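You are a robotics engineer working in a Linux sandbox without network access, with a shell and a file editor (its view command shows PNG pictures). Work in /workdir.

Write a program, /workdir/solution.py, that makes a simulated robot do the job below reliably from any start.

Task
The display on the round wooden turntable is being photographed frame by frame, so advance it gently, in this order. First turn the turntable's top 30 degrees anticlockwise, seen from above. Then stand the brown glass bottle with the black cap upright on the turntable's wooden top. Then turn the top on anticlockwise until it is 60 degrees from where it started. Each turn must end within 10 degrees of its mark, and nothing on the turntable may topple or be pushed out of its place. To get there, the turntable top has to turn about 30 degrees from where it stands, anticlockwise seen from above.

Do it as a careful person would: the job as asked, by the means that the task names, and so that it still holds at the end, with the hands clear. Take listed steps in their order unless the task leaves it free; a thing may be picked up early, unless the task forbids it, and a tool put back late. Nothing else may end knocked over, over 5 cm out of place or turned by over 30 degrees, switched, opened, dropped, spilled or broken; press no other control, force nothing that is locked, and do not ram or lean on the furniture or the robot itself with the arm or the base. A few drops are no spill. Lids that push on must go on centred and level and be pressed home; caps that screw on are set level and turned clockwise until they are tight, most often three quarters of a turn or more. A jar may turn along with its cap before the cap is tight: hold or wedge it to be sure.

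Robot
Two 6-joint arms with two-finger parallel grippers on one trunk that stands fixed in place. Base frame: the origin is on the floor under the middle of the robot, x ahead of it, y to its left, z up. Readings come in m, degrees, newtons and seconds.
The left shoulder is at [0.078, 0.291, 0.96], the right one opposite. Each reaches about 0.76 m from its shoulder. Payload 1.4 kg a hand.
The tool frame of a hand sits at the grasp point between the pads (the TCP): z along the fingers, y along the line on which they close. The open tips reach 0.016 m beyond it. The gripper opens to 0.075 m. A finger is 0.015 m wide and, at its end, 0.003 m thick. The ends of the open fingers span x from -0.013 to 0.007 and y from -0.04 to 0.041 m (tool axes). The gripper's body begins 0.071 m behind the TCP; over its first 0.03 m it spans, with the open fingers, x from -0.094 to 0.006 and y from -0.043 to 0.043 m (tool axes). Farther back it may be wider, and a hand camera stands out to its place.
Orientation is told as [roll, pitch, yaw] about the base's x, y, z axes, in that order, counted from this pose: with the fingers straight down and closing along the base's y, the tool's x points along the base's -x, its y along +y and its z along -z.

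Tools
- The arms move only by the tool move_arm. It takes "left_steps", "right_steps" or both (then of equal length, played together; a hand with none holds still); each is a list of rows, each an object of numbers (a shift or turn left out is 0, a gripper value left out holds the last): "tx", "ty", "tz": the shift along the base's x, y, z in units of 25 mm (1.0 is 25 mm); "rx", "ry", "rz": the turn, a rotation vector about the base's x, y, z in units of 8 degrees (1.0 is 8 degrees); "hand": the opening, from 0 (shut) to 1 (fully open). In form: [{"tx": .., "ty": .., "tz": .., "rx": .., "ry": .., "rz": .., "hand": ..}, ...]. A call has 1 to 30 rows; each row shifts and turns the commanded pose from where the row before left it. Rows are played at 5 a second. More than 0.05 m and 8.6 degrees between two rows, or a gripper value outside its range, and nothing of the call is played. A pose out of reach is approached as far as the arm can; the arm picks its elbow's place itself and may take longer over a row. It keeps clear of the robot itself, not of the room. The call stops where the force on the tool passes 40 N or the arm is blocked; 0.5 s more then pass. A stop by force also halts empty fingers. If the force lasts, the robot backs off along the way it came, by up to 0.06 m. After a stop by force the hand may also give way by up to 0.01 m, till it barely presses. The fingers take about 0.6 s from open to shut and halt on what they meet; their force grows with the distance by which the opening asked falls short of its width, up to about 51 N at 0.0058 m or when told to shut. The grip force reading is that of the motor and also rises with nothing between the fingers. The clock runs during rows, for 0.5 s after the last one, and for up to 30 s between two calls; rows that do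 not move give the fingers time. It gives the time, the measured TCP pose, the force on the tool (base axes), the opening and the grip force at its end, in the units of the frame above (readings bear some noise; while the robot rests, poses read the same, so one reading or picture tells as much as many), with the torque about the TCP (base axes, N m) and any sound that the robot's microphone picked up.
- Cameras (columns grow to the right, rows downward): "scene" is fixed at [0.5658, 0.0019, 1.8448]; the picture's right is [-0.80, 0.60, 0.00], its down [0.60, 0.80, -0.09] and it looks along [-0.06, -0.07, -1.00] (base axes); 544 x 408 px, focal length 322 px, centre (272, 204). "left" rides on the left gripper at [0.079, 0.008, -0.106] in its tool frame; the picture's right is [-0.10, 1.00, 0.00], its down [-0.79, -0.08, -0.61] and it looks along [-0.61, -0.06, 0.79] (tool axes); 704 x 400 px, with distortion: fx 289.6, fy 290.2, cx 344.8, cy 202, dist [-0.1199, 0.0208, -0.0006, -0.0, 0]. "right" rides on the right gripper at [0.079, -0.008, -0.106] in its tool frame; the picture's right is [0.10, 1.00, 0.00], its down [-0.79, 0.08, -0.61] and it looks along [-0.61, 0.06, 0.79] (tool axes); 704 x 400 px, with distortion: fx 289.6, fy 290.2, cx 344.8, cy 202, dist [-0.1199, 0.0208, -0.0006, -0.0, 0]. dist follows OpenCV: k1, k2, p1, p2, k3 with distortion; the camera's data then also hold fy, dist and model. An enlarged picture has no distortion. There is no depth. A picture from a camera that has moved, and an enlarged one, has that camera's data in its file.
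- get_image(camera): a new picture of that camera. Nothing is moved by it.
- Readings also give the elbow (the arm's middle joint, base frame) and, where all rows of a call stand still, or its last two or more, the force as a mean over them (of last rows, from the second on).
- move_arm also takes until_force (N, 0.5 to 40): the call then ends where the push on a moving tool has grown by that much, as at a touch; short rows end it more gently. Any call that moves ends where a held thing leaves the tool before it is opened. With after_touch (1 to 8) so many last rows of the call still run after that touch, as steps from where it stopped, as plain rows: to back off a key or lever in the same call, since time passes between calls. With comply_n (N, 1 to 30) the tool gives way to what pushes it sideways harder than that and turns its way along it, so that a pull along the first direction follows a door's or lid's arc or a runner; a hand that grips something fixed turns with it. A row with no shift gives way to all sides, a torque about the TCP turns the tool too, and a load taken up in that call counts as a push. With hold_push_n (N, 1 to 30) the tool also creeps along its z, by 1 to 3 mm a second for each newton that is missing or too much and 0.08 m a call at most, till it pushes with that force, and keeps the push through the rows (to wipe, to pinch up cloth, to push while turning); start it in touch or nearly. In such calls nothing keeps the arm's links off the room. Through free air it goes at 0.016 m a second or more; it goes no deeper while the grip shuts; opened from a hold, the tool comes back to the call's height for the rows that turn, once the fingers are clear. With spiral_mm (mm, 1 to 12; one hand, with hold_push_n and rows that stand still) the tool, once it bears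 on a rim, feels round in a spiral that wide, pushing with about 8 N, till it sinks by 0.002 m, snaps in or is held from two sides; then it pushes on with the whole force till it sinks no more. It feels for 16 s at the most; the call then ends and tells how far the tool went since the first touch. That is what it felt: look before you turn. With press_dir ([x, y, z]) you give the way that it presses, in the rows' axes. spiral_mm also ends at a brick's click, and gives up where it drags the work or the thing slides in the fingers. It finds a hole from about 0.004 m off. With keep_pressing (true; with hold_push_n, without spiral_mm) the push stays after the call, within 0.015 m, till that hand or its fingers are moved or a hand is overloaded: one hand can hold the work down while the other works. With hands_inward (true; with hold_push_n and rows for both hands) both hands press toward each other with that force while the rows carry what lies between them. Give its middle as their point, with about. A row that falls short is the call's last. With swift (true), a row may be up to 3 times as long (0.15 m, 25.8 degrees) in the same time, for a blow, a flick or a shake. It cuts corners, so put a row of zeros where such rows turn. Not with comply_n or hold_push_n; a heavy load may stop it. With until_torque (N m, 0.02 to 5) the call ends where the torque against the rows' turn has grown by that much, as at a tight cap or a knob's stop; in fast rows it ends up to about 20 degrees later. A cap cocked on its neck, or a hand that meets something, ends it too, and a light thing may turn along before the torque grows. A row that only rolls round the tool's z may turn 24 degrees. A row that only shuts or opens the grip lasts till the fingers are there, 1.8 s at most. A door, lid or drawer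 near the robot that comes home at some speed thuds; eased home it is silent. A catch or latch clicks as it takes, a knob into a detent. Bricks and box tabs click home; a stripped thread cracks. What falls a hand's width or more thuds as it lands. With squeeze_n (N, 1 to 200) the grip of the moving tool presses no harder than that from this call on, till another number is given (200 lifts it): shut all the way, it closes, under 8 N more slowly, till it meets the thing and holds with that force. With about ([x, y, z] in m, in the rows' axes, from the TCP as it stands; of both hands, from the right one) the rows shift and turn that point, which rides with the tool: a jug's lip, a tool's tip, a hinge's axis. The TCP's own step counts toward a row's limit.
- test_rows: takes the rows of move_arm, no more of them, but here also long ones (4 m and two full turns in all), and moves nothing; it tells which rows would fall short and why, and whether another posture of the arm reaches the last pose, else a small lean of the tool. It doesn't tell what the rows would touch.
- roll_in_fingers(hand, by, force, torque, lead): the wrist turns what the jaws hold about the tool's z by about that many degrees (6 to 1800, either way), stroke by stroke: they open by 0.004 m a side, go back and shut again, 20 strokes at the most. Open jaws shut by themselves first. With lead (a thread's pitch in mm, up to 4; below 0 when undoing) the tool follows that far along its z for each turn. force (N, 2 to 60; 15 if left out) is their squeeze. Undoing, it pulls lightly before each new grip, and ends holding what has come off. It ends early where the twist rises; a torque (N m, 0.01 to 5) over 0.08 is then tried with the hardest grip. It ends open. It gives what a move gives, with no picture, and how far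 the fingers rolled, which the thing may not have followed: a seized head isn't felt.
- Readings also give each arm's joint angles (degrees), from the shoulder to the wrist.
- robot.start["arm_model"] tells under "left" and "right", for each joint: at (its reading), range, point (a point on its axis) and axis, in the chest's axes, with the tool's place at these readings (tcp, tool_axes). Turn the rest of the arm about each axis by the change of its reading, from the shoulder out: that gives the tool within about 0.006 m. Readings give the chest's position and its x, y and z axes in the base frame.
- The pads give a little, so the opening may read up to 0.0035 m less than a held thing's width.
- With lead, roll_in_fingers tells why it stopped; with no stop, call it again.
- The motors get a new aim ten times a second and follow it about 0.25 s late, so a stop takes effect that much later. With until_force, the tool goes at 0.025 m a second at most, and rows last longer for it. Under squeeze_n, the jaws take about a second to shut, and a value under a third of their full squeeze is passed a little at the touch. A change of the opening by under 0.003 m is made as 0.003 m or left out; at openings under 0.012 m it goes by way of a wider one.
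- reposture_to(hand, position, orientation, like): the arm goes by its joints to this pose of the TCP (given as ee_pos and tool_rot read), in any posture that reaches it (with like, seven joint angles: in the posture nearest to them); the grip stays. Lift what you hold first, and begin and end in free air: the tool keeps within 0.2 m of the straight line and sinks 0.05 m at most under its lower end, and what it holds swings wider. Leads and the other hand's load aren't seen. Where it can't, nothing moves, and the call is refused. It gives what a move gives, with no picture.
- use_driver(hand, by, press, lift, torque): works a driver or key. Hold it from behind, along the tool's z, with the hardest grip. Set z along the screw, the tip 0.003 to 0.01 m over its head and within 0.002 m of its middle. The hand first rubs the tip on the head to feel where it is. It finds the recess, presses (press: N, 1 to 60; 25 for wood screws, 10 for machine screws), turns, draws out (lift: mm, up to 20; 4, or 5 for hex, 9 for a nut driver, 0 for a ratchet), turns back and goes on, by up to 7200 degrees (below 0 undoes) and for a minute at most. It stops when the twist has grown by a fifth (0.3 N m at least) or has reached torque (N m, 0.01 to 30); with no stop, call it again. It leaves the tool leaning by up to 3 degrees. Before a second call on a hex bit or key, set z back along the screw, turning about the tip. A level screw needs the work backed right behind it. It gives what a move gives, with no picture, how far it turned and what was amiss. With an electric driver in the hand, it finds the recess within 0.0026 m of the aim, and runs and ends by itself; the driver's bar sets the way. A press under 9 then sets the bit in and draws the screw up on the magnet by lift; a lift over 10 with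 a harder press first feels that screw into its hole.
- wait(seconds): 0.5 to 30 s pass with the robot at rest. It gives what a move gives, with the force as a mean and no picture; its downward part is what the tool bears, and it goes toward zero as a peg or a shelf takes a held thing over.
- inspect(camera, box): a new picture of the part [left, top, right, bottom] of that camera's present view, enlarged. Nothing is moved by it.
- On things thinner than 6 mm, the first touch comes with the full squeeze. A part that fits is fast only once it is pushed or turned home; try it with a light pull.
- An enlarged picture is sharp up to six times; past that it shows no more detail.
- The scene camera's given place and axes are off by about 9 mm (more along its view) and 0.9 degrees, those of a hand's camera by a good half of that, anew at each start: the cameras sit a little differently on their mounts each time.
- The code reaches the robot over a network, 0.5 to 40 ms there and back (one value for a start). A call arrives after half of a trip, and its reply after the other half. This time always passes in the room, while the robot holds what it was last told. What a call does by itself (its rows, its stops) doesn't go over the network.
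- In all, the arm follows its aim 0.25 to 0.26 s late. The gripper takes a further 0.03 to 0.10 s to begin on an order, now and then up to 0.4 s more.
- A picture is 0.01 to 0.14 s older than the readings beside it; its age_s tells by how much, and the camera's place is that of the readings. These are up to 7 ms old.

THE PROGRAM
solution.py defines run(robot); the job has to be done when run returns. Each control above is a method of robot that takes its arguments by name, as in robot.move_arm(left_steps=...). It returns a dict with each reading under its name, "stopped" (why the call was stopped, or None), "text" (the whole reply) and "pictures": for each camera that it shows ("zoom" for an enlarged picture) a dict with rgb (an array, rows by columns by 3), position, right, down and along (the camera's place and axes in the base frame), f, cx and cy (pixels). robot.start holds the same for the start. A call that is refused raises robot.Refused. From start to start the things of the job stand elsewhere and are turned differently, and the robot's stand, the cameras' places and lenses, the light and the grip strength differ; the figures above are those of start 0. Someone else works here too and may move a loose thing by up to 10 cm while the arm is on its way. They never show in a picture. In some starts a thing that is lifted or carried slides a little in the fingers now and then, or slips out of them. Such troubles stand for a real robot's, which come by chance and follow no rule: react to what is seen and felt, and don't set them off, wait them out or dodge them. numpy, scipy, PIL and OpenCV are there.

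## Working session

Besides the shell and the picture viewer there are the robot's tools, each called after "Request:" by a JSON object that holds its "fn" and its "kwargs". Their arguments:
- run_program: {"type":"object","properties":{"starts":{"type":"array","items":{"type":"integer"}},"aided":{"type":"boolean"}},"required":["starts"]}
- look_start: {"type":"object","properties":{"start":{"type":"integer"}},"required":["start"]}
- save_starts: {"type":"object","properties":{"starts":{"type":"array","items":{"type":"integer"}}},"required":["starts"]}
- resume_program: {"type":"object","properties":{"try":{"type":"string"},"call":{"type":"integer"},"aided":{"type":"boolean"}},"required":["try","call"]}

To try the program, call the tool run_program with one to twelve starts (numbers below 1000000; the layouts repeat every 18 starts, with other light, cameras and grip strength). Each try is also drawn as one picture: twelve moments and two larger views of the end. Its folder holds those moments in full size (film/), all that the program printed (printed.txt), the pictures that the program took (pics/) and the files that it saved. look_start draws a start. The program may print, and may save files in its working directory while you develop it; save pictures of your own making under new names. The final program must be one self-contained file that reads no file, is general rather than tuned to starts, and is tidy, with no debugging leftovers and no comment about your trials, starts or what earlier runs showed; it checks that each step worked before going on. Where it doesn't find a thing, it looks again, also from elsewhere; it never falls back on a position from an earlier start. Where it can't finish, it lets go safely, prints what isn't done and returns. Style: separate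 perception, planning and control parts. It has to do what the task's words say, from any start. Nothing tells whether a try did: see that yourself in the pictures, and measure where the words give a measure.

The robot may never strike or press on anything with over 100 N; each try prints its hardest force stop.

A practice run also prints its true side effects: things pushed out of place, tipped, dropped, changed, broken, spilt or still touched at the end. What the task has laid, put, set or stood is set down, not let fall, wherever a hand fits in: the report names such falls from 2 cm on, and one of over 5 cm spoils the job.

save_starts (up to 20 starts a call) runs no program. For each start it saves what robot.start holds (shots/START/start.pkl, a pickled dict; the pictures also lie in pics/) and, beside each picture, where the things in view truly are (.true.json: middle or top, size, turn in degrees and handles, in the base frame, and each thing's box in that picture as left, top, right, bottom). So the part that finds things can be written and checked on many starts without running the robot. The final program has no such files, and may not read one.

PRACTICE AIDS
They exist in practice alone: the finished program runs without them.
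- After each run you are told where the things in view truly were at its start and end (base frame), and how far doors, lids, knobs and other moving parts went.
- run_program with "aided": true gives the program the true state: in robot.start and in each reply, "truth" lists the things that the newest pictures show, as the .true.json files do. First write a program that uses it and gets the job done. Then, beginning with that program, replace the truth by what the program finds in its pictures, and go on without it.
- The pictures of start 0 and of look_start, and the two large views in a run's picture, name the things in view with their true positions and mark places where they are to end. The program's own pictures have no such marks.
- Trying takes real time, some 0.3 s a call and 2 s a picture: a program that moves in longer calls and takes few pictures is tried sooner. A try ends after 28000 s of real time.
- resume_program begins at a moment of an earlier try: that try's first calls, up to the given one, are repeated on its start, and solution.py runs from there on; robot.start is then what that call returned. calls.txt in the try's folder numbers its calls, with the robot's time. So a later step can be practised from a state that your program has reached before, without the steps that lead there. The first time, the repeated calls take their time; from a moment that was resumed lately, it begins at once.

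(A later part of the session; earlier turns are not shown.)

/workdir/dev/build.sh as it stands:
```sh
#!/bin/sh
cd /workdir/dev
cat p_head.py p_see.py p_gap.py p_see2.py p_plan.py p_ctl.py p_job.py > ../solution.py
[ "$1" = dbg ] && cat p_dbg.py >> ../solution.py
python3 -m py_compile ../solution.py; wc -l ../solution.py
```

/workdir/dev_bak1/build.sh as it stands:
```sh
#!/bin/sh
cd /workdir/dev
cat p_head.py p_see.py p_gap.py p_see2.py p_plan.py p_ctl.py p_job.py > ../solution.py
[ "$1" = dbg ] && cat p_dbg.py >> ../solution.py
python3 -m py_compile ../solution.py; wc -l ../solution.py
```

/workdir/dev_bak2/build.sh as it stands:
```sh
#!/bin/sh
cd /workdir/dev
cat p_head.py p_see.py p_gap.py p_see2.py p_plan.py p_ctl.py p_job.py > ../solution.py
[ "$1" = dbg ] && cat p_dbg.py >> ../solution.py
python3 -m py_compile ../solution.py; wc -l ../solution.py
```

```bash
cd /workdir; cat dev/p_gap.py dev/p_see2.py
```

```text
class GapMap:
    """Signed distance to the marked cells of a square map that is centred on the turntable."""

    def __init__(self, marked, cell):
        self.cell, self.middle = cell, (len(marked) - 1) / 2
        if marked.any():
            self.gaps = cell * (ndimage.distance_transform_edt(~marked) - ndimage.distance_transform_edt(marked))
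        else:
            self.gaps = np.ones(marked.shape)

    def at(self, points):
        index = np.stack([points[..., 1], points[..., 0]]) / self.cell + self.middle
        return ndimage.map_coordinates(self.gaps, index, order=1, mode="nearest")


def square_grid(half, cell):
    """Level grid of points around the origin; columns run along x and rows along y."""
    line = cell * np.arange(-round(half / cell), round(half / cell) + 1)
    x, y = np.meshgrid(line, line)
    return np.stack([x, y, np.zeros_like(x)], axis=-1)



def ring_mean(image, cell, inner, outer):
    """Mean of a map over a ring round each cell; cells with NaN are left out."""
    radius = flat_norm(square_grid(outer, cell))
    ring = ((radius >= inner) & (radius <= outer)).astype(np.float32)
    total, count = (cv2.filter2D(part.astype(np.float32), -1, ring, borderType=cv2.BORDER_CONSTANT)
                    for part in (np.nan_to_num(image), np.isfinite(image)))
    return np.where(count > 0.3 * ring.sum(), total / np.maximum(count, 1), np.nan)


def peaks(scores, cell, spacing, count):
    """Indices of the highest local maxima of a map."""
    scores = np.nan_to_num(scores, nan=-9.0)
    found = np.argwhere((scores == ndimage.maximum_filter(scores, int(spacing / cell))) & (scores > 0))
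    return sorted(map(tuple, found), key=lambda index: -scores[index])[:count]


def disc_candidates(view):
    """Places that look like an even, pale wooden ring round a dark stand, each with its score."""
    cell = 0.008
    grid = square_grid(0.8, cell) + [0.5, 0.0, TOP_Z]
    seen = view.at(grid)
    yellow, light = seen[..., YELLOW], np.minimum(seen[..., LIGHT], 5.2)

    def unevenness(image):
        return np.sqrt(np.abs(ring_mean(image ** 2, cell, 0.145, 0.18) - ring_mean(image, cell, 0.145, 0.18) ** 2))

    contrast = ring_mean(light, cell, 0.135, 0.18) - ring_mean(light, cell, 0.0, 0.07)
    pale = np.clip(yellow, -0.1, 0.25)
    wooden = ring_mean(pale, cell, 0.15, 0.185) - ring_mean(pale, cell, 0.2, 0.22)
    scores = np.minimum(contrast, 0.8) - unevenness(light) - 4 * unevenness(yellow) + 5 * wooden
    return [Sighting(grid[index], score=scores[index]) for index in peaks(scores * (contrast > 0.3) - 0.3, cell, 0.15, 3)]


def bottle_candidates(view, centre):
    """Feet of what looks like brown glass on or near the turntable, best first."""
    cell, shoulder = 0.004, 0.07
    grid = square_grid(0.6, cell)
    feet = centre + grid - (TOP_Z - TABLE_Z) * (flat_norm(grid) > DISC_RADIUS)[..., None] * UP
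    seen = view.at(feet + shoulder * UP)
    brown = np.clip(seen[..., RED], -0.03, 0.25) - 0.1 * np.clip(seen[..., LIGHT], 3.9, 5.0)
    scores = ring_mean(brown, cell, 0.0, 0.024) - ring_mean(brown, cell, 0.036, 0.05) - 0.02
    return [feet[index] for index in peaks(scores * (flat_norm(grid) > 0.115), cell, 0.06, 4)]


def disk(radius):
    return (flat_norm(square_grid(radius, 1.0)) <= radius).astype(np.uint8)


def wood_view(view, centre, hidden=()):
    """A copy of the view in which nothing is yellower than the top's wood, and sets of points are blanked."""
    covered = np.zeros(view.size[::-1], np.uint8)
    for points in hidden:
        cv2.fillConvexPoly(covered, cv2.convexHull(view.pixels(points).round().astype(np.int32)), 1)
    view = copy(view)
    view.features = np.where(cv2.dilate(covered, disk(6))[..., None], np.nan, view.features)
    ring = view.at(centre + np.array([0.12, 0.14, 0.16])[:, None, None] * level(np.arange(0.0, 360, 2)))
    ring = ring[np.isfinite(ring[..., LIGHT])]
    if len(ring):
        off = view.features - np.median(ring[ring[:, LIGHT] >= np.percentile(ring[:, LIGHT], 35)], axis=0)
        unlike = np.maximum(off[..., YELLOW] - 0.15, 0) + np.maximum(np.abs(off[..., RED]) - 0.035, 0)
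        view.features[..., YELLOW] = np.maximum(np.minimum(off[..., YELLOW], 0.04) - 3 * unlike, -0.15)
    return view


def covered_wood(view, centre):
    """Where the camera sees something else than the top's wood: dark things and colourless ones."""
    cell = 0.002
    grid = square_grid(0.23, cell)
    seen, out = view.at(centre + grid), flat_norm(grid)
    wood = np.nanpercentile(seen[(out > 0.15) & (out < 0.18)], 30, axis=0)
    cloth = np.nanmedian(seen[(out > 0.205) & (out < 0.23)], axis=0)
    other = (seen[..., LIGHT] < wood[LIGHT] - 0.6) | (seen[..., YELLOW] < 0.45 * wood[YELLOW] + 0.55 * cloth[YELLOW])
    other = np.where(np.isnan(seen[..., LIGHT]), out < 0.135, other) & (out < DISC_RADIUS - 0.008)
    return GapMap(ndimage.binary_opening(ndimage.binary_closing(other, disk(2)), disk(3)), cell)


def display_map(view, centre):
    """Where things stand on the top: the places over which the wood is covered at every height."""
    cell = 0.002
    grid = square_grid(0.3, cell)
    covered, camera = covered_wood(view, centre), view.position - centre
    behind = [camera + (grid + height * UP - camera) * camera[2] / (camera[2] - height) for height in (0.006, 0.06)]
    return GapMap((np.max([covered.at(points) for points in behind], axis=0) < 0.002) | (flat_norm(grid) < 0.08), cell)


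def clutter_map(view, centre):
    """Where the coloured mats of the work places lie round the turntable."""
    cell = 0.01
    grid = square_grid(0.7, cell)
    seen, out = view.at(centre + grid - (TOP_Z - TABLE_Z) * UP), flat_norm(grid)
    cloth = np.nanmedian(seen[(out > 0.21) & (out < 0.24)], axis=0)
    coloured = (seen[..., YELLOW] > cloth[YELLOW] + 0.1) & (seen[..., LIGHT] > cloth[LIGHT] - 0.9) & (out > 0.215)
    mats = cv2.morphologyEx(coloured.astype(np.uint8), cv2.MORPH_CLOSE, disk(2))
    marked = np.zeros_like(mats)
    for contour in cv2.findContours(mats, cv2.RETR_EXTERNAL, cv2.CHAIN_APPROX_SIMPLE)[0]:
        if cv2.contourArea(contour) * cell ** 2 > 0.006:
            cv2.fillPoly(marked, [contour], 1)
    return GapMap(ndimage.binary_closing(marked, disk(9)) | (marked > 0), cell)


def wood_grain(view, centre):
    """The top's pattern, unrolled: rows are radii and columns half degrees. Zero where it is covered."""
    ring = np.arange(0.115, 0.183, 0.002)[:, None, None] * level(np.arange(0.0, 360, 0.5))
    seen = view.at(centre + ring)
    weight = np.isfinite(seen[..., LIGHT]) * (covered_wood(view, centre).at(ring) > 0.01) * 1.0
    tone = weight * np.nan_to_num(2 * seen[..., YELLOW] - seen[..., LIGHT])

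    def smooth(columns):
        total, count = (ndimage.gaussian_filter1d(part, columns, axis=1, mode="wrap") for part in (tone, weight))
        return total / np.maximum(count, 1e-6)

    return weight * np.tanh((smooth(1.5) - smooth(12.0)) / 0.04)


def turn_between(before, after):
    """Degrees by which the grain has turned anticlockwise, and how well the patterns then agree."""
    def overlap(a, b):
        return np.fft.irfft(np.fft.rfft(a).conj() * np.fft.rfft(b)).sum(0)

    energy = overlap(before ** 2, after != 0) * overlap(before != 0, after ** 2)
    agreement = overlap(before, after) / np.sqrt(np.maximum(energy, 0.05 * energy.max()) + 1e-9)
    turns = wrap(np.arange(0.0, 360, 0.5))
    best = np.argmax(agreement * (np.abs(turns - 30) < 85))
    return turns[best], agreement[best]


class Overhead:
    """The fixed camera. It tells places from the middle of the top, which cancels its mounting error."""

    def __init__(self, robot):
        self.robot = robot
        self.whole = self.disc = self.first_grain = None
        self.correction = np.zeros(3)    # from where this camera sees the top to where the hands find it

    def close_up(self, point, half):
        size = self.whole.size
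        span = min(half / self.whole.pixel_size(point), size[1] / 2) * size / size[1]
        middle = np.clip(self.whole.pixels(point), span, size - span)
        box = np.r_[middle - span, middle + span].round().astype(int).tolist()
        return View(self.robot.inspect(camera="scene", box=box)["pictures"]["zoom"])

    def fit_disc(self, guess):
        view = self.close_up(guess.foot, 0.24)
        return fit_outline(wood_view(view, guess.foot), DISC, guess, (0.015, 0.015, 0.015), searches=2), view

    def find_disc(self):
        """The top and a close-up of it, or None."""
        if self.disc is not None:
            disc, view = self.fit_disc(self.disc)
            if disc.score > DISC_SEEN:
                return disc, view
        fits = [(guess.score, *self.fit_disc(guess)) for guess in disc_candidates(self.whole)]
        likeness, disc, view = max(fits, key=lambda fit: fit[0] + fit[1].score, default=(0.0, None, None))
        return (disc, view) if disc and likeness + disc.score > 1.15 else None

    def bottle_at(self, foot):
        """The foot of the bottle that a close-up shows standing at about this place, or None."""
        guess = Sighting(self.disc.foot + foot)
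        bottle = fit_outline(self.close_up(guess.point(0.05), 0.1), BOTTLE, guess, (0.006, 0.006, 0.0))
        return bottle.foot - self.disc.foot if bottle.score > 0.36 else None

    def find_bottle(self, views):
        rough = [fit_outline(view, BOTTLE, Sighting(foot), (0.012, 0.012, 0.0))
                 for view in views for foot in bottle_candidates(view, self.disc.foot)]
        rough.sort(key=lambda body: -body.score)
        feet = (self.bottle_at(body.foot - self.disc.foot) for body in rough[:3])
        return next((foot for foot in feet if foot is not None), None)

    def find_fallen(self):
        """The bottle where it lies on the table, or None."""
        for foot in bottle_candidates(self.whole, self.disc.foot)[:3]:
            middle = foot + BOTTLE_RADIUS * UP
            view = self.close_up(middle, 0.12)
            guesses = [Sighting(middle - 0.04 * axes[:, 2], axes) for axes in tool_axes(np.arange(0.0, 360, 45), 90.0)]
            bottle = best_of(fit_outline(view, BOTTLE, guess, (0.015, 0.015, 0.0), (0.0, 0.0, 22.0), middle)
                             for guess in guesses)
            if bottle.score > 0.33 and flat_norm(bottle.point(0.05) - self.disc.foot) > DISC_RADIUS:
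                return replace(bottle, foot=bottle.foot - self.disc.foot)
        return None

    def survey(self):
        """The world as it stands now, or None where the top or its turn can't be made out."""
        self.whole = View(self.robot.get_image(camera="scene")["pictures"]["scene"])
        found = self.find_disc()
        if found is None:
            return None
        self.disc, view = found
        foot = self.disc.foot
        grain = wood_grain(view, foot)
        if self.first_grain is None:
            self.first_grain = grain
        turned, agreement = turn_between(self.first_grain, grain)
        if agreement < GRAIN_SEEN:
            return None
        return World(np.r_[foot[:2], TOP_Z] + self.correction, turned, display_map(view, foot),
                     clutter_map(self.whole, foot), self.find_bottle([view, self.whole]))


def disc_from_hand(view, tcp, centre, hidden):
    """The top's middle, and the turn about the TCP that levels what this hand's camera sees; or None.

    The camera tells the distance well and the bearing no better than the fixed camera, so these are averaged.
    """
    view = wood_view(view, centre, hidden)
    disc = best_of(fit_outline(view, DISC, Sighting(guess), (0.012, 0.012, 0.008), (4.0, 4.0, 0.0), tcp)
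                   for guess in [centre, *(centre + 0.022 * level(np.arange(0.0, 360, 72)))])
    if disc.score < DISC_SEEN:
        return None
    levelling = Rotation.align_vectors([UP], [disc.axes[:, 2]])[0].as_matrix()
    seen = levelling @ (disc.foot - tcp)
    return tcp + spin(seen, 0.5 * wrap(bearing(centre - tcp) - bearing(seen))), levelling


def bottle_from_hand(view, guess, doubt, lean=3.0, least=BOTTLE_SEEN):
    """The bottle near the guess, which may be off by doubt (m) and lean (degrees); or None."""
    shift = (doubt, doubt, min(doubt, 0.012))
    bottle = fit_outline(view, BOTTLE, guess, shift, (lean, lean, 0.0), guess.point(0.05), searches=3)
    return bottle if bottle.score > least else None


def bottle_from_afar(view, tcp, centre, hidden):
    """The foot of the bottle, told from the top's middle, wherever it stands in a hand's view; or None."""
    centre, levelling = disc_from_hand(view, tcp, centre, hidden) or (centre, np.eye(3))
    view = copy(view)
    view.position, view.axes = tcp + levelling @ (view.position - tcp), levelling @ view.axes
    found = [bottle_from_hand(view, Sighting(foot), 0.025, least=0.45) for foot in bottle_candidates(view, centre)]
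    return best_of(filter(None, found)).foot - centre if any(found) else None
```

```bash
cd /workdir; cat dev/p_plan.py
```

```text
# ======================================================================================
# Planning
# ======================================================================================

PRESS_RADIUS = 0.169      # where the fingertips bear on the top
SPOT_RADIUS = 0.150       # where the bottle is stood
TIP_DROP = 0.017          # height of the TCP over a surface that the tips touch
GRIP_HEIGHT = 0.052       # height of the TCP over the bottle's foot
PAD_MIDDLE = np.array([-0.003, 0.0, -0.008])    # tool frame: the bottle's axis is to pass through here
APPROACH = 0.115          # length of the straight way in to a grasp
GATE_RADIUS = 0.240       # where the bottle rises from the table's height to the top's
CARRY_GAP = 0.019         # air under the carried bottle
OPEN_WIDTH = 0.075
PARK_REACH, PARK_Z, PARK_TILT, PARK_BEARING = 0.22, 1.03, 15.0, 60.0
TRAVEL_Z, TRAVEL_REACH = 0.98, 0.52
BENCH = (0.170, 0.450, 0.845)   # the robot's own bench: front x, half width, top z


class ArmModel:
    """Kinematics of one arm, built from the robot's own description of it."""

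    JOINTS = [0, 1, 3, 4, 5, 6]
    MARGIN = np.array([[5, 5], [5, 5], [28, 4], [3, 3], [8, 8], [8, 8]], float)
    STIFFNESS = np.array([80.0, 80.0, 80.0, 10.0, 10.0, 10.0])    # N m / rad
    SEED = np.array([0.0, 30.0, 90.0, 35.0, 90.0, 0.0])

    def __init__(self, start, side):
        model = start["arm_model"][side]
        chest, origin = np.array(start["chest axes"]).T, np.array(start["chest position"])
        self.at = np.array(model["at"])[self.JOINTS]
        self.limits = np.array(model["range"])[self.JOINTS] + self.MARGIN * [1, -1]
        self.points = np.array(model["point"])[self.JOINTS] @ chest.T + origin
        self.directions = np.array(model["axis"])[self.JOINTS] @ chest.T
        self.directions /= np.linalg.norm(self.directions, axis=1, keepdims=True)
        self.tcp = chest @ model["tcp"] + origin
        self.axes = axes_from_reading(start[side + "_tool_rot"])
        self.base = self.points[0] * [1, 1, 0]

    def forward(self, angles):
        turn, shift = np.tile(np.eye(3), (len(angles), 1, 1)), np.zeros((len(angles), 3))
        points, directions = [], []
        for point, direction, change in zip(self.points, self.directions, np.radians(angles - self.at).T):
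            points.append(turn @ point + shift)
            directions.append(turn @ direction)
            turn = turn @ Rotation.from_rotvec(change[:, None] * direction).as_matrix()
            shift = points[-1] - turn @ point
        return turn @ self.tcp + shift, turn @ self.axes, np.stack(points, 1), np.stack(directions, 1)

    def give(self, reading, force):
        """Shift and turn by which the aim must lead the soft arm for the tool to exert this force."""
        tcp, _, points, directions = self.forward(np.array(reading)[None, self.JOINTS])
        levers = np.cross(directions[0], tcp - points[0])
        bends = levers @ force / self.STIFFNESS
        return bends @ levers, Rotation.from_rotvec(bends @ directions[0]).as_matrix()

    def solve(self, places, axes):
        """Joint angles for each pose, and whether the pose is well within reach."""
        angles = np.tile(self.SEED, (len(places), 1))
        angles[:, 0] = np.sign(self.directions[0, 2]) * bearing(places - self.base)
        for _ in range(22):
            tcp, now, points, directions = self.forward(angles)
            twist = 0.5 * np.cross(now, axes, axis=1).sum(2)
            error = np.concatenate([places - tcp, 0.2 * twist], axis=1)
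            jacobian = np.concatenate([np.cross(directions, tcp[:, None] - points), 0.2 * directions], axis=2)
            normal = jacobian @ jacobian.transpose(0, 2, 1) + 2e-4 * np.eye(6)
            step = np.degrees(np.linalg.solve(normal, jacobian @ error[..., None])[..., 0])
            step /= np.maximum(1.0, np.abs(step).max(1, keepdims=True) / 25.0)
            angles = np.clip(angles + step, self.limits[:, 0], self.limits[:, 1])
        facing = (now * axes).sum((1, 2)) > 2.9
        return angles, facing & (np.linalg.norm(error, axis=1) < 0.0015)

    def strain(self, places, axes):
        """Cost of each pose: infinite out of reach, and rising as the arm straightens or twists."""
        cost = np.full(len(places), np.inf)
        near = np.flatnonzero(flat_norm(places - self.base) < 0.74)
        if len(near):
            angles, reached = self.solve(places[near], axes[near])
            effort = 7.0 * np.exp((40 - angles[:, 2]) / 11) + ((angles[:, 4] - 90) / 50) ** 2
            cost[near[reached]] = (effort + (angles[:, 5] / 110) ** 2)[reached]
        return cost


def hand_shape(width):
    """Balls (x, y, z, radius in the tool frame) that outline the fingers, and the rest of the hand."""
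    sections = [(0.016, -0.013, 0.003), (0.002, -0.021, 0.007), (-0.013, -0.030, 0.012),
                (-0.025, -0.042, 0.017), (-0.035, -0.056, 0.021), (-0.047, -0.094, 0.027),
                (-0.065, -0.094, 0.031)]
    fingers = [(x, sign * (width / 2 + y), z, 0.0)
               for z, back, thickness in sections for x in np.linspace(back, 0.007, 2 if z > -0.02 else 4)
               for y in (0.0, thickness) for sign in (-1, 1)]
    body = [(x, y, -0.086, 0.015) for x in (-0.080, -0.044, -0.008) for y in (-0.030, 0.0, 0.030)]
    wrist = [(-0.044, 0.0, z, 0.034) for z in (-0.12, -0.16, -0.20)] + [(-0.105, 0.0, -0.166, 0.042)]
    camera = [(0.079, 0.0, -0.106, 0.024), (0.055, 0.0, -0.112, 0.012), (0.025, 0.0, -0.118, 0.012)]
    return np.array(fingers), np.array(body + wrist + camera)


def column_gap(across, over):
    """Distance to an upright column, from the gaps to its side and to its top."""
    return np.where((across > 0) & (over > 0), np.hypot(across, over), np.maximum(across, over))


@dataclass
class World:
    """What stands where. The bottle and the maps are told from the middle of the turntable's top."""

    centre: np.ndarray
    turned: float                # degrees since the start
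    display: GapMap              # distance to the things that stand on the top
    clutter: GapMap              # distance to the work places around the turntable
    bottle: np.ndarray = None    # its foot

    def bottle_rides(self):
        return self.bottle is not None and flat_norm(self.bottle) < DISC_RADIUS

    def clearance(self, places, axes, width, turned=0.0, with_bottle=True):
        """Least gap between the hand and all solid things, and its depth in the work places."""
        fingers, rest = hand_shape(width)
        balls = np.vstack([fingers, rest])
        points = places[:, None] + balls[:, :3] @ axes.transpose(0, 2, 1)
        local = points - self.centre
        riding = spin(local, -turned)
        out, height = flat_norm(local), local[..., 2]
        gaps = [column_gap(self.display.at(riding), height - DISPLAY_HEIGHT)]
        gaps += [column_gap(out - radius, height - top) for radius, top in STAND_TIERS]
        if with_bottle and self.bottle is not None:
            offset = (riding if self.bottle_rides() else local) - self.bottle
            gaps.append(column_gap(flat_norm(offset) - BOTTLE_RADIUS, offset[..., 2] - BOTTLE_HEIGHT))
        beside_bench = np.maximum(points[..., 0] - BENCH[0], np.abs(points[..., 1]) - BENCH[1])
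        gaps.append(column_gap(beside_bench, points[..., 2] - BENCH[2]) + 0.012)
        below = np.minimum(column_gap(out - DISC_RADIUS, height), height + TOP_Z - TABLE_Z)
        below[:, :len(fingers)] = np.inf
        gap = (np.min(gaps + [below], axis=0) - balls[:, 3]).min(1)
        trespass = np.clip(-column_gap(self.clutter.at(local), height - 0.11) + balls[:, 3], 0, None).max(1)
        return gap, trespass

    def risk(self, *pose, **how):
        """Cost of each pose: infinite at a touch, and falling as the gaps grow."""
        gap, trespass = self.clearance(*pose, **how)
        return np.where(gap > 0.006, 12.0 * np.exp(-gap / 0.012), np.inf) + trespass / 0.03


@dataclass
class Stroke:
    """A drag of the fingertips along the top's edge."""

    side: str
    start: float
    sweep: float
    heading: float
    tilt: float
    cost: float

    def view(self, centre, share):
        """The pose over this share of the drag, from which the hand camera sees the top."""
        place = viewing_place(press_place(centre, self.start + share * self.sweep), self.heading)
        return place, tool_axes(self.heading, self.tilt)

    def key_poses(self, world):
        presses = [(press_place(world.centre, self.start + share * self.sweep) - 0.02 * UP,
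                    tool_axes(self.heading, self.tilt)) for share in (0.0, 0.5, 1.0)]
        return [self.view(world.centre, 0.5), self.view(world.centre, 0.0), *presses, self.view(world.centre, 1.0)]

    def resembles(self, other):
        return isinstance(other, Stroke) and other.side == self.side and abs(wrap(other.start - self.start)) < 12


@dataclass
class Transfer:
    """A grasp of the bottle and the way to stand it on the top."""

    side: str
    tilt: float
    grasp_heading: float
    place_heading: float
    spot: np.ndarray
    cost: float

    def way_to_gate(self, centre, grasp, height):
        """Poses round the turntable at this height, from over the grasp to the rim beside the spot."""
        first = np.array([bearing(grasp - centre), flat_norm(grasp - centre), self.grasp_heading])
        change = np.array([wrap(bearing(self.spot) - first[0]), GATE_RADIUS - first[1],
                           wrap(self.place_heading - self.grasp_heading)])
        return [(centre * [1, 1, 0] + reach * level(angle) + height * UP, tool_axes(heading, self.tilt))
                for angle, reach, heading in first + np.linspace(0, 1, 5)[:, None] * change]

    def key_poses(self, world):
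        """The way of the transfer, with some play round the grasp for what the hand's camera will correct."""
        axes, last_axes = tool_axes(self.grasp_heading, self.tilt), tool_axes(self.place_heading, self.tilt)
        grasp = grasp_place(world.centre + world.bottle, axes)
        play = [(grasp + 0.022 * level(angle) - 0.012 * UP, axes) for angle in (0.0, 90.0, 180.0, 270.0)]
        return [(grasp - APPROACH * axes[:, 2], axes), *play,
                *self.way_to_gate(world.centre, grasp, grasp[2] + CARRY_GAP),
                (grasp_place(world.centre + 0.9 * self.spot, last_axes) - 0.015 * UP, last_axes)]

    def resembles(self, other):
        return (isinstance(other, Transfer) and (other.side, other.tilt) == (self.side, self.tilt)
                and abs(wrap(other.grasp_heading - self.grasp_heading)) < 20)


def swing(base, start, goal):
    """Poses that carry a hand round its shoulder from one pose to another."""
    def polar(place, axes):
        azimuth, heading = bearing(place - base), bearing(axes[:, 1]) - 90.0
        tilt = np.degrees(np.arcsin(axes[:, 2] @ level(heading)))
        return np.array([azimuth, flat_norm(place - base), place[2], wrap(heading - azimuth), tilt])

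    first, last = polar(*start), polar(*goal)
    count = int(np.ceil(max((np.abs(last - first) / [6.5, 0.03, 0.03, 6.5, 6.5]).max(), 1)))
    return [(base + reach * level(azimuth) + z * UP, tool_axes(azimuth + slew, tilt))
            for azimuth, reach, z, slew, tilt in np.linspace(first, last, count + 1)[1:]]


def tucked(base, azimuth):
    return base + PARK_REACH * level(azimuth) + PARK_Z * UP, tool_axes(azimuth, PARK_TILT)


def overhead_of(base, place, axes):
    """A pose above all that stands on the table, as near to this one as the arm reaches there."""
    out = place - base
    return base + min(flat_norm(out), TRAVEL_REACH) * level(bearing(out)) + max(TRAVEL_Z, place[2]) * UP, axes


def way_to(base, parked, goal):
    """Poses from the parked hand round to the goal's bearing, out, and down to the goal."""
    turned = tucked(base, bearing(goal[0] - base))
    return swing(base, parked, turned) + swing(base, turned, overhead_of(base, *goal)) + [goal]


def way_home(base, start, azimuth):
    """Poses up, in, and round to the parking place at this bearing."""
    risen, drawn_in = overhead_of(base, *start), tucked(base, bearing(start[0] - base))
    return [risen] + swing(base, risen, drawn_in) + swing(base, drawn_in, tucked(base, azimuth))


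def lookouts(base, centre):
    """High poses from which a hand's camera overlooks the table round the turntable."""
    azimuths = bearing(centre - base) + np.array([0.0, -25.0, 25.0])
    return [(base + 0.28 * level(azimuth) + PARK_Z * UP, tool_axes(azimuth, tilt))
            for azimuth, tilt in zip(azimuths, (35.0, 20.0, 20.0))]


def combinations(*choices):
    return [a.ravel() for a in np.meshgrid(*choices, indexing="ij")]


def press_place(centre, angle):
    return centre + PRESS_RADIUS * level(angle) + TIP_DROP * UP


def viewing_place(place, heading):
    """A place behind and over another, from which the hand camera sees it well."""
    return place - 0.10 * level(heading) + 0.105 * UP


def grasp_place(foot, axes):
    return foot + GRIP_HEIGHT * UP - (axes @ PAD_MIDDLE) * [1, 1, 0]


def strokes_of(world, side, arm, sweep):
    """All ways in which one arm can turn the top by sweep degrees with one drag."""
    start, tilt, slew = combinations(np.arange(0.0, 360, 5), [20.0, 25, 30, 35], [-40.0, -20, -10, 0, 10, 20, 40])
    middle = press_place(world.centre, start + sweep / 2)
    heading = bearing(middle - arm.base) + slew
    axes = tool_axes(heading, tilt)
    worst = np.where(flat_norm(middle - arm.base) < 0.67, 0.0, np.inf)
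    for turned in (0.0, sweep, sweep / 2):
        keep = np.isfinite(worst)
        place = press_place(world.centre, start[keep] + turned)
        view = viewing_place(place, heading[keep])
        risks = [world.risk(place + share * (view - place), axes[keep], 0.0, turned) for share in (0.0, 0.3, 1.0)]
        worst[keep] = np.maximum(worst[keep], np.max(risks, axis=0) + arm.strain(place, axes[keep]))
    cost = worst + ((tilt - 32) / 25) ** 2 + (wrap(heading - bearing(world.centre - middle)) / 80) ** 2
    return [Stroke(side, start[i], sweep, heading[i], tilt[i], cost[i]) for i in np.flatnonzero(np.isfinite(cost))]


def plan_strokes(world, arms, turn):
    """Drags that make the whole of a turn and, at a higher cost, those that make half of it."""
    shares = (1.0, 0.5) if abs(turn) > 14 else (1.0,)
    return [replace(stroke, cost=stroke.cost + 5.0 * (1 - share)) for share in shares
            for side, arm in arms.items() for stroke in strokes_of(world, side, arm, share * turn)]


def onward_costs(world, arms, spots):
    """For each spot, the cost of the easiest drag for the second turn with the bottle standing there."""
    sweep = SECOND_MARK - world.turned
    strokes = [stroke for side, arm in arms.items() for stroke in strokes_of(world, side, arm, sweep)]
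    if not strokes:
        return np.zeros(len(spots))
    start, heading, tilt, cost = np.array([(s.start, s.heading, s.tilt, s.cost) for s in strokes]).T
    axes = tool_axes(heading, tilt)
    risks = [[replace(world, bottle=spot).risk(press_place(world.centre, start + turned), axes, 0.0, turned)
              for turned in (0.0, sweep)] for spot in spots]
    return np.minimum((cost + np.max(risks, axis=1)).min(1), 20.0)


def free_spots(world, arms):
    """Places on the top with room for the bottle, and the cost of using each."""
    spots = SPOT_RADIUS * level(np.arange(0.0, 360, 3))
    room = world.display.at(spots) - BOTTLE_RADIUS
    spots, room = spots[room > 0.012], room[room > 0.012]
    carrying = flat_norm(spots - world.bottle) / 0.06
    return spots, 25.0 * np.exp(-room / 0.012) + carrying + 0.7 * onward_costs(world, arms, spots)


def plan_places(world, arm, tilt, spots, spot_costs):
    """Cost, spot and heading of the best way to stand a bottle that is held at this tilt."""
    index, slew = combinations(np.arange(len(spots)), np.arange(-90.0, 91, 15))
    foot = world.centre + spots[index]
    heading = bearing(foot - arm.base) + slew
    axes = tool_axes(heading, tilt)
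    place = grasp_place(foot, axes)
    cost = spot_costs[index] + arm.strain(place, axes) + (wrap(heading - bearing(-spots[index])) / 70) ** 2
    keep = np.isfinite(cost)
    if not keep.any():
        return np.inf, None, None
    place, axes, outward = place[keep], axes[keep], level(bearing(spots[index[keep]]))
    ways = [place, place - 0.05 * axes[:, :, 2], place + 0.05 * outward + CARRY_GAP * UP,
            place + (GATE_RADIUS - SPOT_RADIUS) * outward + (CARRY_GAP + TABLE_Z - TOP_Z) * UP]
    cost[keep] += np.max([world.risk(way, axes, OPEN_WIDTH, with_bottle=False) for way in ways], axis=0)
    best = cost.argmin()
    return cost[best], spots[index[best]], heading[best]


def plan_transfers(world, arms):
    """Ways to take the standing bottle and stand it on the top."""
    transfers = []
    foot = world.centre + world.bottle
    spots, spot_costs = free_spots(world, arms)
    for side, arm in arms.items():
        for tilt in (0.0, 10.0, 20.0, 30.0, 38.0, 45.0):
            heading = bearing(foot - arm.base) + np.arange(-105.0, 106, 15)
            axes = tool_axes(heading, tilt)
            place = grasp_place(foot, axes)
            ways = [place, place - APPROACH * axes[:, :, 2]]
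            cost = np.max([arm.strain(way, axes) + world.risk(way, axes, OPEN_WIDTH, with_bottle=False)
                           for way in ways], axis=0)
            if not np.isfinite(cost).any():
                continue
            place_cost, spot, place_heading = plan_places(world, arm, tilt, spots, spot_costs)
            if np.isfinite(place_cost):
                cost += place_cost + (wrap(heading - place_heading) / 90) ** 2
                transfers += [Transfer(side, tilt, heading[i], place_heading, spot, cost[i])
                              for i in np.flatnonzero(np.isfinite(cost))]
    return transfers


def righting_tilt(first_hold, hold):
    """The change of the hand's tilt that stands a bottle upright after it has swivelled between the pads."""
    first, now = (np.degrees(np.arctan2(body.axes[0, 2], -body.axes[2, 2])) for body in (first_hold, hold))
    return first - now if abs(first - now) > 5.0 else 0.0
```

```bash
cd /workdir; cat dev/p_ctl.py dev/p_job.py; cat dev/p_dbg.py dev/p_fault.py dev/fault.sh dev/res.sh
```

```text
# ======================================================================================
# Control
# ======================================================================================

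ROW_SHIFT, ROW_TURN, ROWS_PER_CALL, ROWS_PER_SECOND = 0.025, 8.0, 30, 5
FAST, SLOW, CREEP = 0.16, 0.06, 0.025    # m/s
DRAG_FORCE, SET_FORCE = 7.0, 3.0         # N


class Hand:
    """One arm. It keeps the pose it was told (its aim) beside the pose it reads; a pose is (place, axes)."""

    def __init__(self, robot, side):
        self.robot, self.side = robot, side
        self.model = ArmModel(robot.start, side)
        self.reading = robot.start
        self.aim, self.aim_axes = self.place, self.axes
        self.aim_known = True

    @property
    def place(self):
        return np.array(self.reading[self.side + "_ee_pos"])

    @property
    def axes(self):
        return axes_from_reading(self.reading[self.side + "_tool_rot"])

    @property
    def width(self):
        return self.reading[self.side + "_gripper_width"]

    @property
    def joints(self):
        return self.reading[self.side + "_joint angles"]

    def grips_something(self):
        return 0.012 < self.width < OPEN_WIDTH - 0.012

    def fingers(self):
        return self.place + hand_shape(self.width)[0][:, :3] @ self.axes.T

    def look(self):
        self.reading = {**self.reading, **self.robot.get_image(camera=self.side)}
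        return View(self.reading["pictures"][self.side])

    def rows(self, poses, step, turn_step):
        rows, place, axes = [], self.aim, self.aim_axes
        for next_place, next_axes in poses:
            shift = next_place - place
            turn = Rotation.from_matrix(next_axes @ axes.T).as_rotvec(degrees=True)
            count = int(np.ceil(max(np.linalg.norm(shift) / step, np.linalg.norm(turn) / turn_step, 1e-6)))
            values = np.r_[shift / ROW_SHIFT, turn / ROW_TURN] / count
            rows += [dict(zip(("tx", "ty", "tz", "rx", "ry", "rz"), values.tolist())) for _ in range(count)]
            place, axes = next_place, next_axes
        return rows

    def reaches(self, poses):
        """Whether the robot finds that it can go to the first of these poses and on through the others."""
        way = way_to(self.model.base, (self.aim, self.aim_axes), poses[0])[-2::-4][::-1]
        rows = self.rows(way + poses, np.inf, np.inf)
        return "fall short" not in self.robot.test_rows(**{self.side + "_steps": rows})["text"]

    def play(self, rows, strict=True):
        for first in range(0, len(rows), ROWS_PER_CALL):
            self.reading = self.robot.move_arm(**{self.side + "_steps": rows[first:first + ROWS_PER_CALL]})
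            fell_short = "out of reach" in self.reading["text"]
            self.aim_known = self.aim_known and not (fell_short or self.reading["stopped"])
            if self.reading["stopped"] or (strict and fell_short):
                self.aim, self.aim_axes = self.place, self.axes
                raise Trouble(f"the {self.side} arm was stopped: {self.reading['stopped'] or 'out of reach'}")

    def follow(self, poses, speed, opening=None, strict=True):
        rows = self.rows(poses, speed / ROWS_PER_SECOND, 7.0)
        if opening is not None:
            rows[0]["hand"] = opening
        self.aim, self.aim_axes = poses[-1]
        self.play(rows, strict)

    def shift(self, by, speed, strict=True):
        self.follow([(self.aim + by, self.aim_axes)], speed, strict=strict)

    def settle(self, target, weights=(1.0, 1.0, 1.0)):
        """Move the aim until the soft arm rests at the target."""
        for _ in range(4):
            miss = (target - self.place) * weights
            if np.linalg.norm(miss) < 0.0025:
                return
            if np.linalg.norm((self.aim + miss - self.place) * weights) > 0.06:
                raise Trouble(f"the {self.side} hand is held back")
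            self.shift(miss, CREEP)

    def go(self, target, weights=(1.0, 1.0, 1.0)):
        self.shift((target - self.place) * weights, SLOW)
        self.settle(target, weights)

    def travel(self, goal, opening):
        self.follow(way_to(self.model.base, (self.aim, self.aim_axes), goal), FAST, opening)

    def park(self, outward):
        """Draw the hand in and swing it aside, out of the fixed camera's view of the work."""
        way = way_home(self.model.base, (self.aim, self.aim_axes), outward * np.sign(self.model.base[1]))
        if np.linalg.norm(way[-1][0] - self.aim) > 0.002:
            self.follow(way, FAST, strict=False)
        if not self.aim_known:
            self.aim, self.aim_axes, self.aim_known = self.place, self.axes, True
            self.follow(way[-1:], FAST, strict=False)

    def leaning(self, place, axes, force):
        """The aim that makes the hand, resting at this pose, push straight down with this force."""
        shift, turn = self.model.give(self.joints, -force * UP)
        return place + shift, turn @ axes

    def bear_down(self, target, axes, force, depth=0.022):
        """Sink onto what is expected to bear the hand at the target. Tells whether something did."""
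        self.shift((target[2] - 0.005 - self.aim[2]) * UP, CREEP, strict=False)
        if self.place[2] > target[2] + 0.003:
            self.shift(max(target[2] - self.place[2], -0.012) * UP, CREEP, strict=False)
        while self.place[2] > target[2] - depth:
            height = self.place[2]
            self.follow([self.leaning(np.r_[target[:2], height], axes, force)], CREEP, strict=False)
            if height - self.place[2] < 0.002:
                return True
        return False

    def relax(self, axes):
        self.follow([(self.place, axes)], CREEP, strict=False)

    def shut(self):
        self.play([{"hand": 0.0}, {}])

    def open(self):
        openings = np.linspace(self.width / OPEN_WIDTH, 1.0, 5)
        self.play([{"hand": opening} for opening in openings.tolist()], strict=False)

    def back_off(self):
        if self.place[2] < TRAVEL_Z - 0.06:
            self.follow([(self.place - 0.07 * self.axes[:, 2] + 0.025 * UP, self.aim_axes)], SLOW, strict=False)


class Job:
    """The steps of the job. Each one is checked from above, and tried again where it hasn't worked."""

    def __init__(self, robot):
        self.hands = {side: Hand(robot, side) for side in ("left", "right")}
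        self.arms = {side: hand.model for side, hand in self.hands.items()}
        self.overhead = Overhead(robot)
        self.world = None
        self.failures = []

    def work(self):
        self.survey()
        for _ in range(MOST_ATTEMPTS):
            if self.world.bottle is None:
                raise Trouble("the bottle can't be found standing")
            if self.turn_left():
                self.turn(self.turn_left())
            elif not self.world.bottle_rides():
                self.attempt(self.transfer, plan_transfers(self.world, self.arms))
        if self.steps_left():
            raise Trouble("too many attempts came to nothing")

    def turn_left(self):
        """Degrees to the mark that is due, or zero once the top is near enough to it."""
        turn = (SECOND_MARK if self.world.bottle_rides() else FIRST_MARK) - self.world.turned
        return turn if abs(turn) > min(MARK_AIM + len(self.failures), MARK_LIMIT) else 0.0

    def steps_left(self):
        steps = [f"turning the top to {FIRST_MARK:.0f} degrees", "standing the bottle on the top",
                 f"turning the top to {SECOND_MARK:.0f} degrees"]
        return steps[2 * self.world.bottle_rides() + (not self.turn_left()):] if self.world else steps

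    def survey(self):
        """Take stock with the hands out of the way; where something is missing, look again from elsewhere."""
        world = None
        for outward in (PARK_BEARING, 85.0, 25.0):
            for hand in self.hands.values():
                hand.park(outward)
            world = self.overhead.survey() or world
            if world and world.bottle is not None:
                break
        if world is None:
            raise Trouble("the turntable's top can't be made out")
        self.world = world
        if world.bottle is None:
            world.bottle = self.search_bottle()

    def search_bottle(self):
        for hand in self.hands.values():
            hand.park(PARK_BEARING)
        for hand in self.hands.values():
            for pose in lookouts(hand.model.base, self.world.centre):
                hand.travel(pose, opening=0.0)
                foot = bottle_from_afar(hand.look(), hand.place, self.world.centre, [hand.fingers()])
                if foot is not None:
                    break
            hand.park(PARK_BEARING)
            if foot is not None:
                return foot
        return None

    def attempt(self, step, plans):
        """Carry out the best plan within reach, clear away whatever came of it, and take stock. Gives the plan."""
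        plans = sorted(plans, key=lambda plan: plan.cost + 1.5 * sum(map(plan.resembles, self.failures)))
        plan = next((plan for plan in plans[:60] if self.hands[plan.side].reaches(plan.key_poses(self.world))), None)
        if plan is None:
            raise Trouble("there is no free way within reach")
        try:
            step(self.hands[plan.side], plan)
        except Trouble as trouble:
            print("This step is begun anew:", trouble)
            self.failures.append(plan)
            self.let_go(self.hands[plan.side])
        self.survey()
        return plan

    def let_go(self, hand):
        """Set down whatever the fingers still have hold of, and draw back."""
        for _ in range(3):
            with suppress(Trouble):
                if hand.grips_something():
                    self.set_down_here(hand)
                hand.back_off()
                return

    def set_down_here(self, hand):
        axes, out = hand.aim_axes, hand.place - self.world.centre
        if abs(flat_norm(out) - DISC_RADIUS - 0.005) < 0.027:
            hand.shift((GATE_RADIUS - flat_norm(out)) * level(bearing(out)), SLOW, strict=False)
        hand.bear_down(hand.place, axes, SET_FORCE, depth=hand.place[2] - TABLE_Z - 0.025)
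        hand.relax(axes)
        hand.open()

    def locate_disc(self, hand, view, hold=None):
        """The top's middle and the levelling by the hand's camera; if need be, from a little higher up."""
        for last in (False, True):
            if hold is None:
                bottle = bottle_from_hand(view, Sighting(self.world.centre + self.world.bottle), 0.02, least=0.35)
            else:
                bottle = hold.carried_by(hand.place, hand.axes)
            hidden = [hand.fingers()] + ([bottle.wrapping(BOTTLE_RADIUS, BOTTLE_HEIGHT)] if bottle else [])
            found = disc_from_hand(view, hand.place, self.world.centre, hidden)
            if found is not None:
                return found
            if not last:
                hand.shift(0.025 * UP, SLOW)
                view = hand.look()
        raise Trouble("the hand's camera doesn't find the top")

    def recentre(self, shift):
        """Take the top to stand this far from where it was thought to, as a hand has found."""
        self.overhead.correction += shift * [1, 1, 0]
        self.world.centre += shift * [1, 1, 0]

    def turn(self, degrees):
        before = self.world.turned
        stroke = self.attempt(self.drag, plan_strokes(self.world, self.arms, degrees))
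        if (self.world.turned - before) / stroke.sweep < 0.5 and stroke not in self.failures:
            self.failures.append(stroke)

    def drag(self, hand, stroke):
        """Bear on the top's free edge with the shut fingertips and lead it round."""
        hand.travel(stroke.view(self.world.centre, 0.5), opening=0.0)
        centre, _ = self.locate_disc(hand, hand.look())
        ahead = level(bearing(centre - hand.place))
        self.recentre((centre - self.world.centre) @ ahead * ahead)
        if not self.failures and self.overhead.bottle_at(self.world.bottle) is None:
            raise Trouble("the bottle isn't seen where it was")
        axes, first = hand.aim_axes, press_place(centre, stroke.start)
        hand.follow([stroke.view(centre, 0.0), (first + 0.038 * UP, axes)], SLOW)
        hand.settle(first, weights=(1, 1, 0))
        slipped = sum(isinstance(plan, Stroke) for plan in self.failures)
        if not hand.bear_down(first, axes, DRAG_FORCE + 1.5 * min(slipped, 3)):
            raise Trouble("the fingertips didn't meet the top")
        start = bearing(hand.place - centre)
        shares = 0.5 - 0.5 * np.cos(np.linspace(0, np.pi, 21)[1:])
        hand.follow([(hand.aim + PRESS_RADIUS * (level(start + share * stroke.sweep) - level(start)), hand.aim_axes)
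                     for share in shares], FAST, strict=False)
        for _ in range(2):
            short = stroke.sweep - wrap(bearing(hand.place - centre) - start)
            if 1.0 < abs(short) < 12.0:
                hand.shift(np.radians(short) * PRESS_RADIUS * level(start + stroke.sweep + 90), CREEP, strict=False)
        hand.relax(axes)
        hand.follow([hand.leaning(hand.place, axes, -4.0)], CREEP)
        hand.follow([stroke.view(centre, 1.0)], SLOW)

    def transfer(self, hand, plan):
        """Take the bottle, carry it low over the table to the rim beside its spot, and stand it there."""
        hold = self.take_bottle(hand, plan)
        self.recentre(hand.place + hand.axes @ hold.point(GRIP_HEIGHT) - self.world.centre - self.world.bottle)
        hand.go(hand.place + CARRY_GAP * UP, weights=(0, 0, 1))
        hand.follow(plan.way_to_gate(self.world.centre, hand.aim, hand.aim[2]), SLOW)
        target = self.bring_over_spot(hand, plan, hold)
        axes = hand.aim_axes
        if not hand.bear_down(target, axes, SET_FORCE):
            raise Trouble("the bottle didn't meet the top")
        hand.relax(axes)
        hand.open()
        hand.back_off()

    def take_bottle(self, hand, plan):
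        """Close in on the bottle by the hand's camera and grip it. Gives its pose in the tool frame."""
        hand.travel(plan.key_poses(self.world)[0], opening=1.0)
        axes, bottle = hand.aim_axes, Sighting(self.world.centre + self.world.bottle)
        for doubt, least, back in ((0.02, 0.42, 0.06), (0.008, 0.38, 0.0), (0.006, BOTTLE_SEEN, 0.0)):
            bottle = bottle_from_hand(hand.look(), bottle, doubt, least=least)
            if bottle is None:
                raise Trouble("the bottle isn't where it was")
            hand.go(grasp_place(bottle.point(GRIP_HEIGHT) - GRIP_HEIGHT * UP, axes) - back * axes[:, 2])
        hand.shut()
        return self.held_bottle(hand, hand.look(), bottle.seen_from(hand.place, hand.axes))

    def held_bottle(self, hand, view, last_hold):
        """The bottle's present pose in the tool frame."""
        if abs(hand.width - 2 * BOTTLE_RADIUS) > 0.006:
            raise Trouble("the bottle's body isn't between the fingers")
        bottle = bottle_from_hand(view, last_hold.carried_by(hand.place, hand.axes), 0.008, lean=5.0)
        if bottle is None:
            raise Trouble("the bottle doesn't sit in the fingers as it did")
        return bottle.seen_from(hand.place, hand.axes)

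    def bring_over_spot(self, hand, plan, first_hold):
        """Steer the held bottle over its spot by the hand's camera. Gives the TCP's place with it standing there."""
        hold = first_hold
        for stop_short in (0.010, 0.0, 0.0, 0.0):
            view = hand.look()
            hold = self.held_bottle(hand, view, hold)
            centre, levelling = self.locate_disc(hand, view, hold)
            axes = tool_axes(plan.place_heading, plan.tilt + righting_tilt(first_hold, hold))
            righted = np.trace(axes.T @ hand.aim_axes) > 2.995
            if not righted:
                hand.follow([(hand.aim, axes)], SLOW)
            target = centre + plan.spot - levelling @ hand.axes @ hold.foot
            if righted and flat_norm(target - hand.place) < 0.005:
                break
            if hand.place[2] < target[2] + 0.5 * CARRY_GAP:
                hand.go(target + CARRY_GAP * UP, weights=(0, 0, 1))
            hand.go(target + stop_short * level(bearing(plan.spot)), weights=(1, 1, 0))
        return target

    def withdraw(self):
        for hand in self.hands.values():
            self.let_go(hand)
            with suppress(Trouble):
                hand.park(PARK_BEARING)


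def run(robot):
    job = Job(robot)
    try:
        job.work()
        print(f"Done: the top stands at {job.world.turned:.1f} degrees with the bottle on it.")
    except (Trouble, robot.Refused) as trouble:
        with suppress(robot.Refused):
            job.withdraw()
        print(f"Not done: {'; '.join(job.steps_left())} ({trouble}).")


import pickle, sys
_run, _fit, _View = run, fit_outline, View
LOG, STATE, TRACE = [], {}, False
def _mm(v): return str(np.round(np.array(v) * 1000).astype(int).tolist()).replace(' ', '')
class View(_View):
    def __init__(self, picture):
        super().__init__(picture)
        self.entry = dict(pic=picture, state=dict(STATE), fits=[], where=[f.f_code.co_name for f in (sys._getframe(i) for i in (1, 2, 3))])
        LOG.append(self.entry)
def fit_outline(view, shape, guess, *a, **k):
    b = _fit(view, shape, guess, *a, **k)
    view.entry['fits'].append(dict(disc=shape is DISC, guess=(guess.foot, guess.axes), args=a, kw=k, foot=b.foot, axes=b.axes, score=b.score))
    return b
class Spy:
    def __init__(self, robot): self.robot = robot; self.start = robot.start; self.Refused = robot.Refused; self.n = 0; self.note(robot.start)
    def note(self, r):
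        for t in r.get('truth') or []:
            if t['name'] == 'lemon fragrance bottle' and 'bottle' in STATE and min(STATE['left_gripper_width'] % .074, .03) + min(STATE['right_gripper_width'] % .074, .03) < .03 and t['centre'][2] < .8 and np.linalg.norm(np.array(t['centre']) - STATE['bottle']['centre']) > .008: print('  c%d MOVED' % self.n, STATE['bottle']['centre'], t['centre'], STATE['left_ee_pos'], STATE['right_ee_pos'])
            if t['name'] in ('turntable top', 'lemon fragrance bottle'): STATE[t['name'].split()[-1]] = t
        for k, v in r.items():
            if k.split('_')[-1] in ('pos', 'rot', 'width') or k == 't': STATE[k] = v
    def __getattr__(self, name):
        def call(**kw):
            r = getattr(self.robot, name)(**kw); self.note(r); self.n += 1; STATE['call'] = self.n
            for line in r['text'].split('\n'):
                if name == 'move_arm' and line.strip() and not line.startswith(('stops so far', 't:', 'left_', 'right_', 'chest ', 'right joints allow', 'left joints allow')): print('  c%d' % self.n, line[:150])
            if name == 'move_arm':
                side = 'left' if 'left_steps' in kw else 'right'
                STATE['elbow'] = min(STATE.get('elbow', 999), r[side + '_joint angles'][3]); STATE['force'] = max(STATE.get('force', 0), np.linalg.norm(r[side + '_ft_force']))
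            if TRACE and name == 'move_arm':
                side = 'left' if 'left_steps' in kw else 'right'
                if r[side + '_ee_pos'][2] < 0.86:
                    self.note(self.robot.get_image(camera='scene')); self.n += 1
                    p = np.array(r[side + '_ee_pos']) - STATE['top']['centre']
                    with open('trace.txt', 'a') as f: print(self.n, sys._getframe(3).f_code.co_name, sys._getframe(4).f_code.co_name, 'ang %.1f r %.0f z %.0f' % (bearing(p), 1000 * flat_norm(p), 1000 * p[2]), 'now', STATE['top']['now'], r[side + '_tool_rot'], r[side + '_ft_force'], np.round(r[side + '_joint angles']).astype(int).tolist(), file=f)
            return r
        return call
def _wrap(cls, name, say):
    f = getattr(cls, name)
    def g(self, *a, **k):
        r = f(self, *a, **k); print('  c%d' % STATE.get('call', 0), name[:4], *say(self, r, *a)); return r
    setattr(cls, name, g)
def _true_bottle():
    b = STATE.get('bottle'); return b and _mm(np.array(b['centre']) - STATE['top']['centre']) + str(b['tilt'])
_wrap(Job, 'survey', lambda s, r: (s.world.turned.item(), STATE.get('top', {}).get('now'), None if s.world.bottle is None else _mm(s.world.bottle), _true_bottle(), 'e%.0f f%.0f' % (STATE.pop('elbow', 0), STATE.pop('force', 0))))
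_wrap(Hand, 'bear_down', lambda s, r, t, *a: (r, _mm(s.place - t)))
def _announce(name):
    f = getattr(Job, name)
    def g(self, hand, plan):
        print('  ', *[round(float(v), 1) if isinstance(v, float) else round(float(bearing(v))) if k == 'spot' else v for k, v in vars(plan).items()]); f(self, hand, plan)
    setattr(Job, name, g)
_announce('drag'); _announce('transfer')
_held = Job.held_bottle
def _h(self, hand, view, last):
    r = _held(self, hand, view, last); a = r.axes[:, 2]
    with open('holds.txt', 'a') as f: print(STATE['call'], hand.width, _mm(r.point(0.052)), '%.1f %.1f %.2f' % (np.degrees(np.arctan2(a[0], -a[2])), np.degrees(a[1]), r.score), _true_bottle(), _mm(hand.place - np.array(STATE['top']['centre'])) if 'top' in STATE else '', file=f)
    return r
Job.held_bottle = _h
def run(robot):
    try: _run(Spy(robot))
    finally: pickle.dump(LOG, open('log.pkl', 'wb'))

_play, _Hand_init = Hand.play, Hand.__init__
FAULT = {}
def _init(self, robot, side):
    _Hand_init(self, robot, side); FAULT['kind'] = FAULTS.get(round(robot.start['right_ee_pos'][0], 4))
Hand.__init__ = _init
def _faulty(self, rows, strict=True):
    names = [sys._getframe(i).f_code.co_name for i in range(1, 5)]
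    kind = FAULT.get('kind')
    total = np.array([[r.get(k, 0) for k in ('tx', 'ty', 'tz')] for r in rows]).sum(0) * .025
    if kind and self.grips_something():
        where, share, stop = kind
        hit = {'carry': names[:2] == ['follow', 'transfer'], 'rise': 'bring_over_spot' in names and total[2] > .02,
               'in': 'bring_over_spot' in names and np.hypot(*total[:2]) > .04}[where]
        if hit:
            FAULT['kind'] = None; n = max(1, round(share * len(rows))); print('  FAULT', kind)
            _play(self, rows[:n], strict)
            w = self.width / OPEN_WIDTH
            _play(self, [{'hand': w + .14}, {'hand': 0.0}] if stop else [{'hand': w + .055}, {'hand': 0.0}], False)
            print('  width', self.width)
            if stop:
                self.aim, self.aim_axes = self.place, self.axes
                raise Trouble('fault')
            rows = rows[n:]
    _play(self, rows, strict)
Hand.play = _faulty
#!/bin/sh
cd /workdir; dev/build.sh dbg
python3 - "$1" >> solution.py <<'F'
import pickle,sys
print('FAULTS =',{round(pickle.load(open(f'/workdir/shots/{n}/start.pkl','rb'))['right_ee_pos'][0],4):k for n,k in eval(sys.argv[1]).items()})
F
cat dev/p_fault.py >> solution.py
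#!/bin/sh
cd /workdir; dev/build.sh dbg >/dev/null
python3 - "$1" >> solution.py <<'F'
import pickle,sys,json,numpy as np
s=pickle.load(open(f'/workdir/shots/{sys.argv[1]}/start.pkl','rb'))
print('START =',json.dumps({k:s[k] for k in('arm_model','chest axes','chest position','left_tool_rot','right_tool_rot')},default=lambda a:np.array(a).tolist()).replace('true','True').replace('false','False').replace('null','None'))
F
echo "STROKES = $2" >> solution.py
cat dev/${3:-p_res.py} >> solution.py
```

```bash
cd /workdir; cp -r dev dev_bak3; dev/build.sh dbg
```

```text
1253 ../solution.py
```

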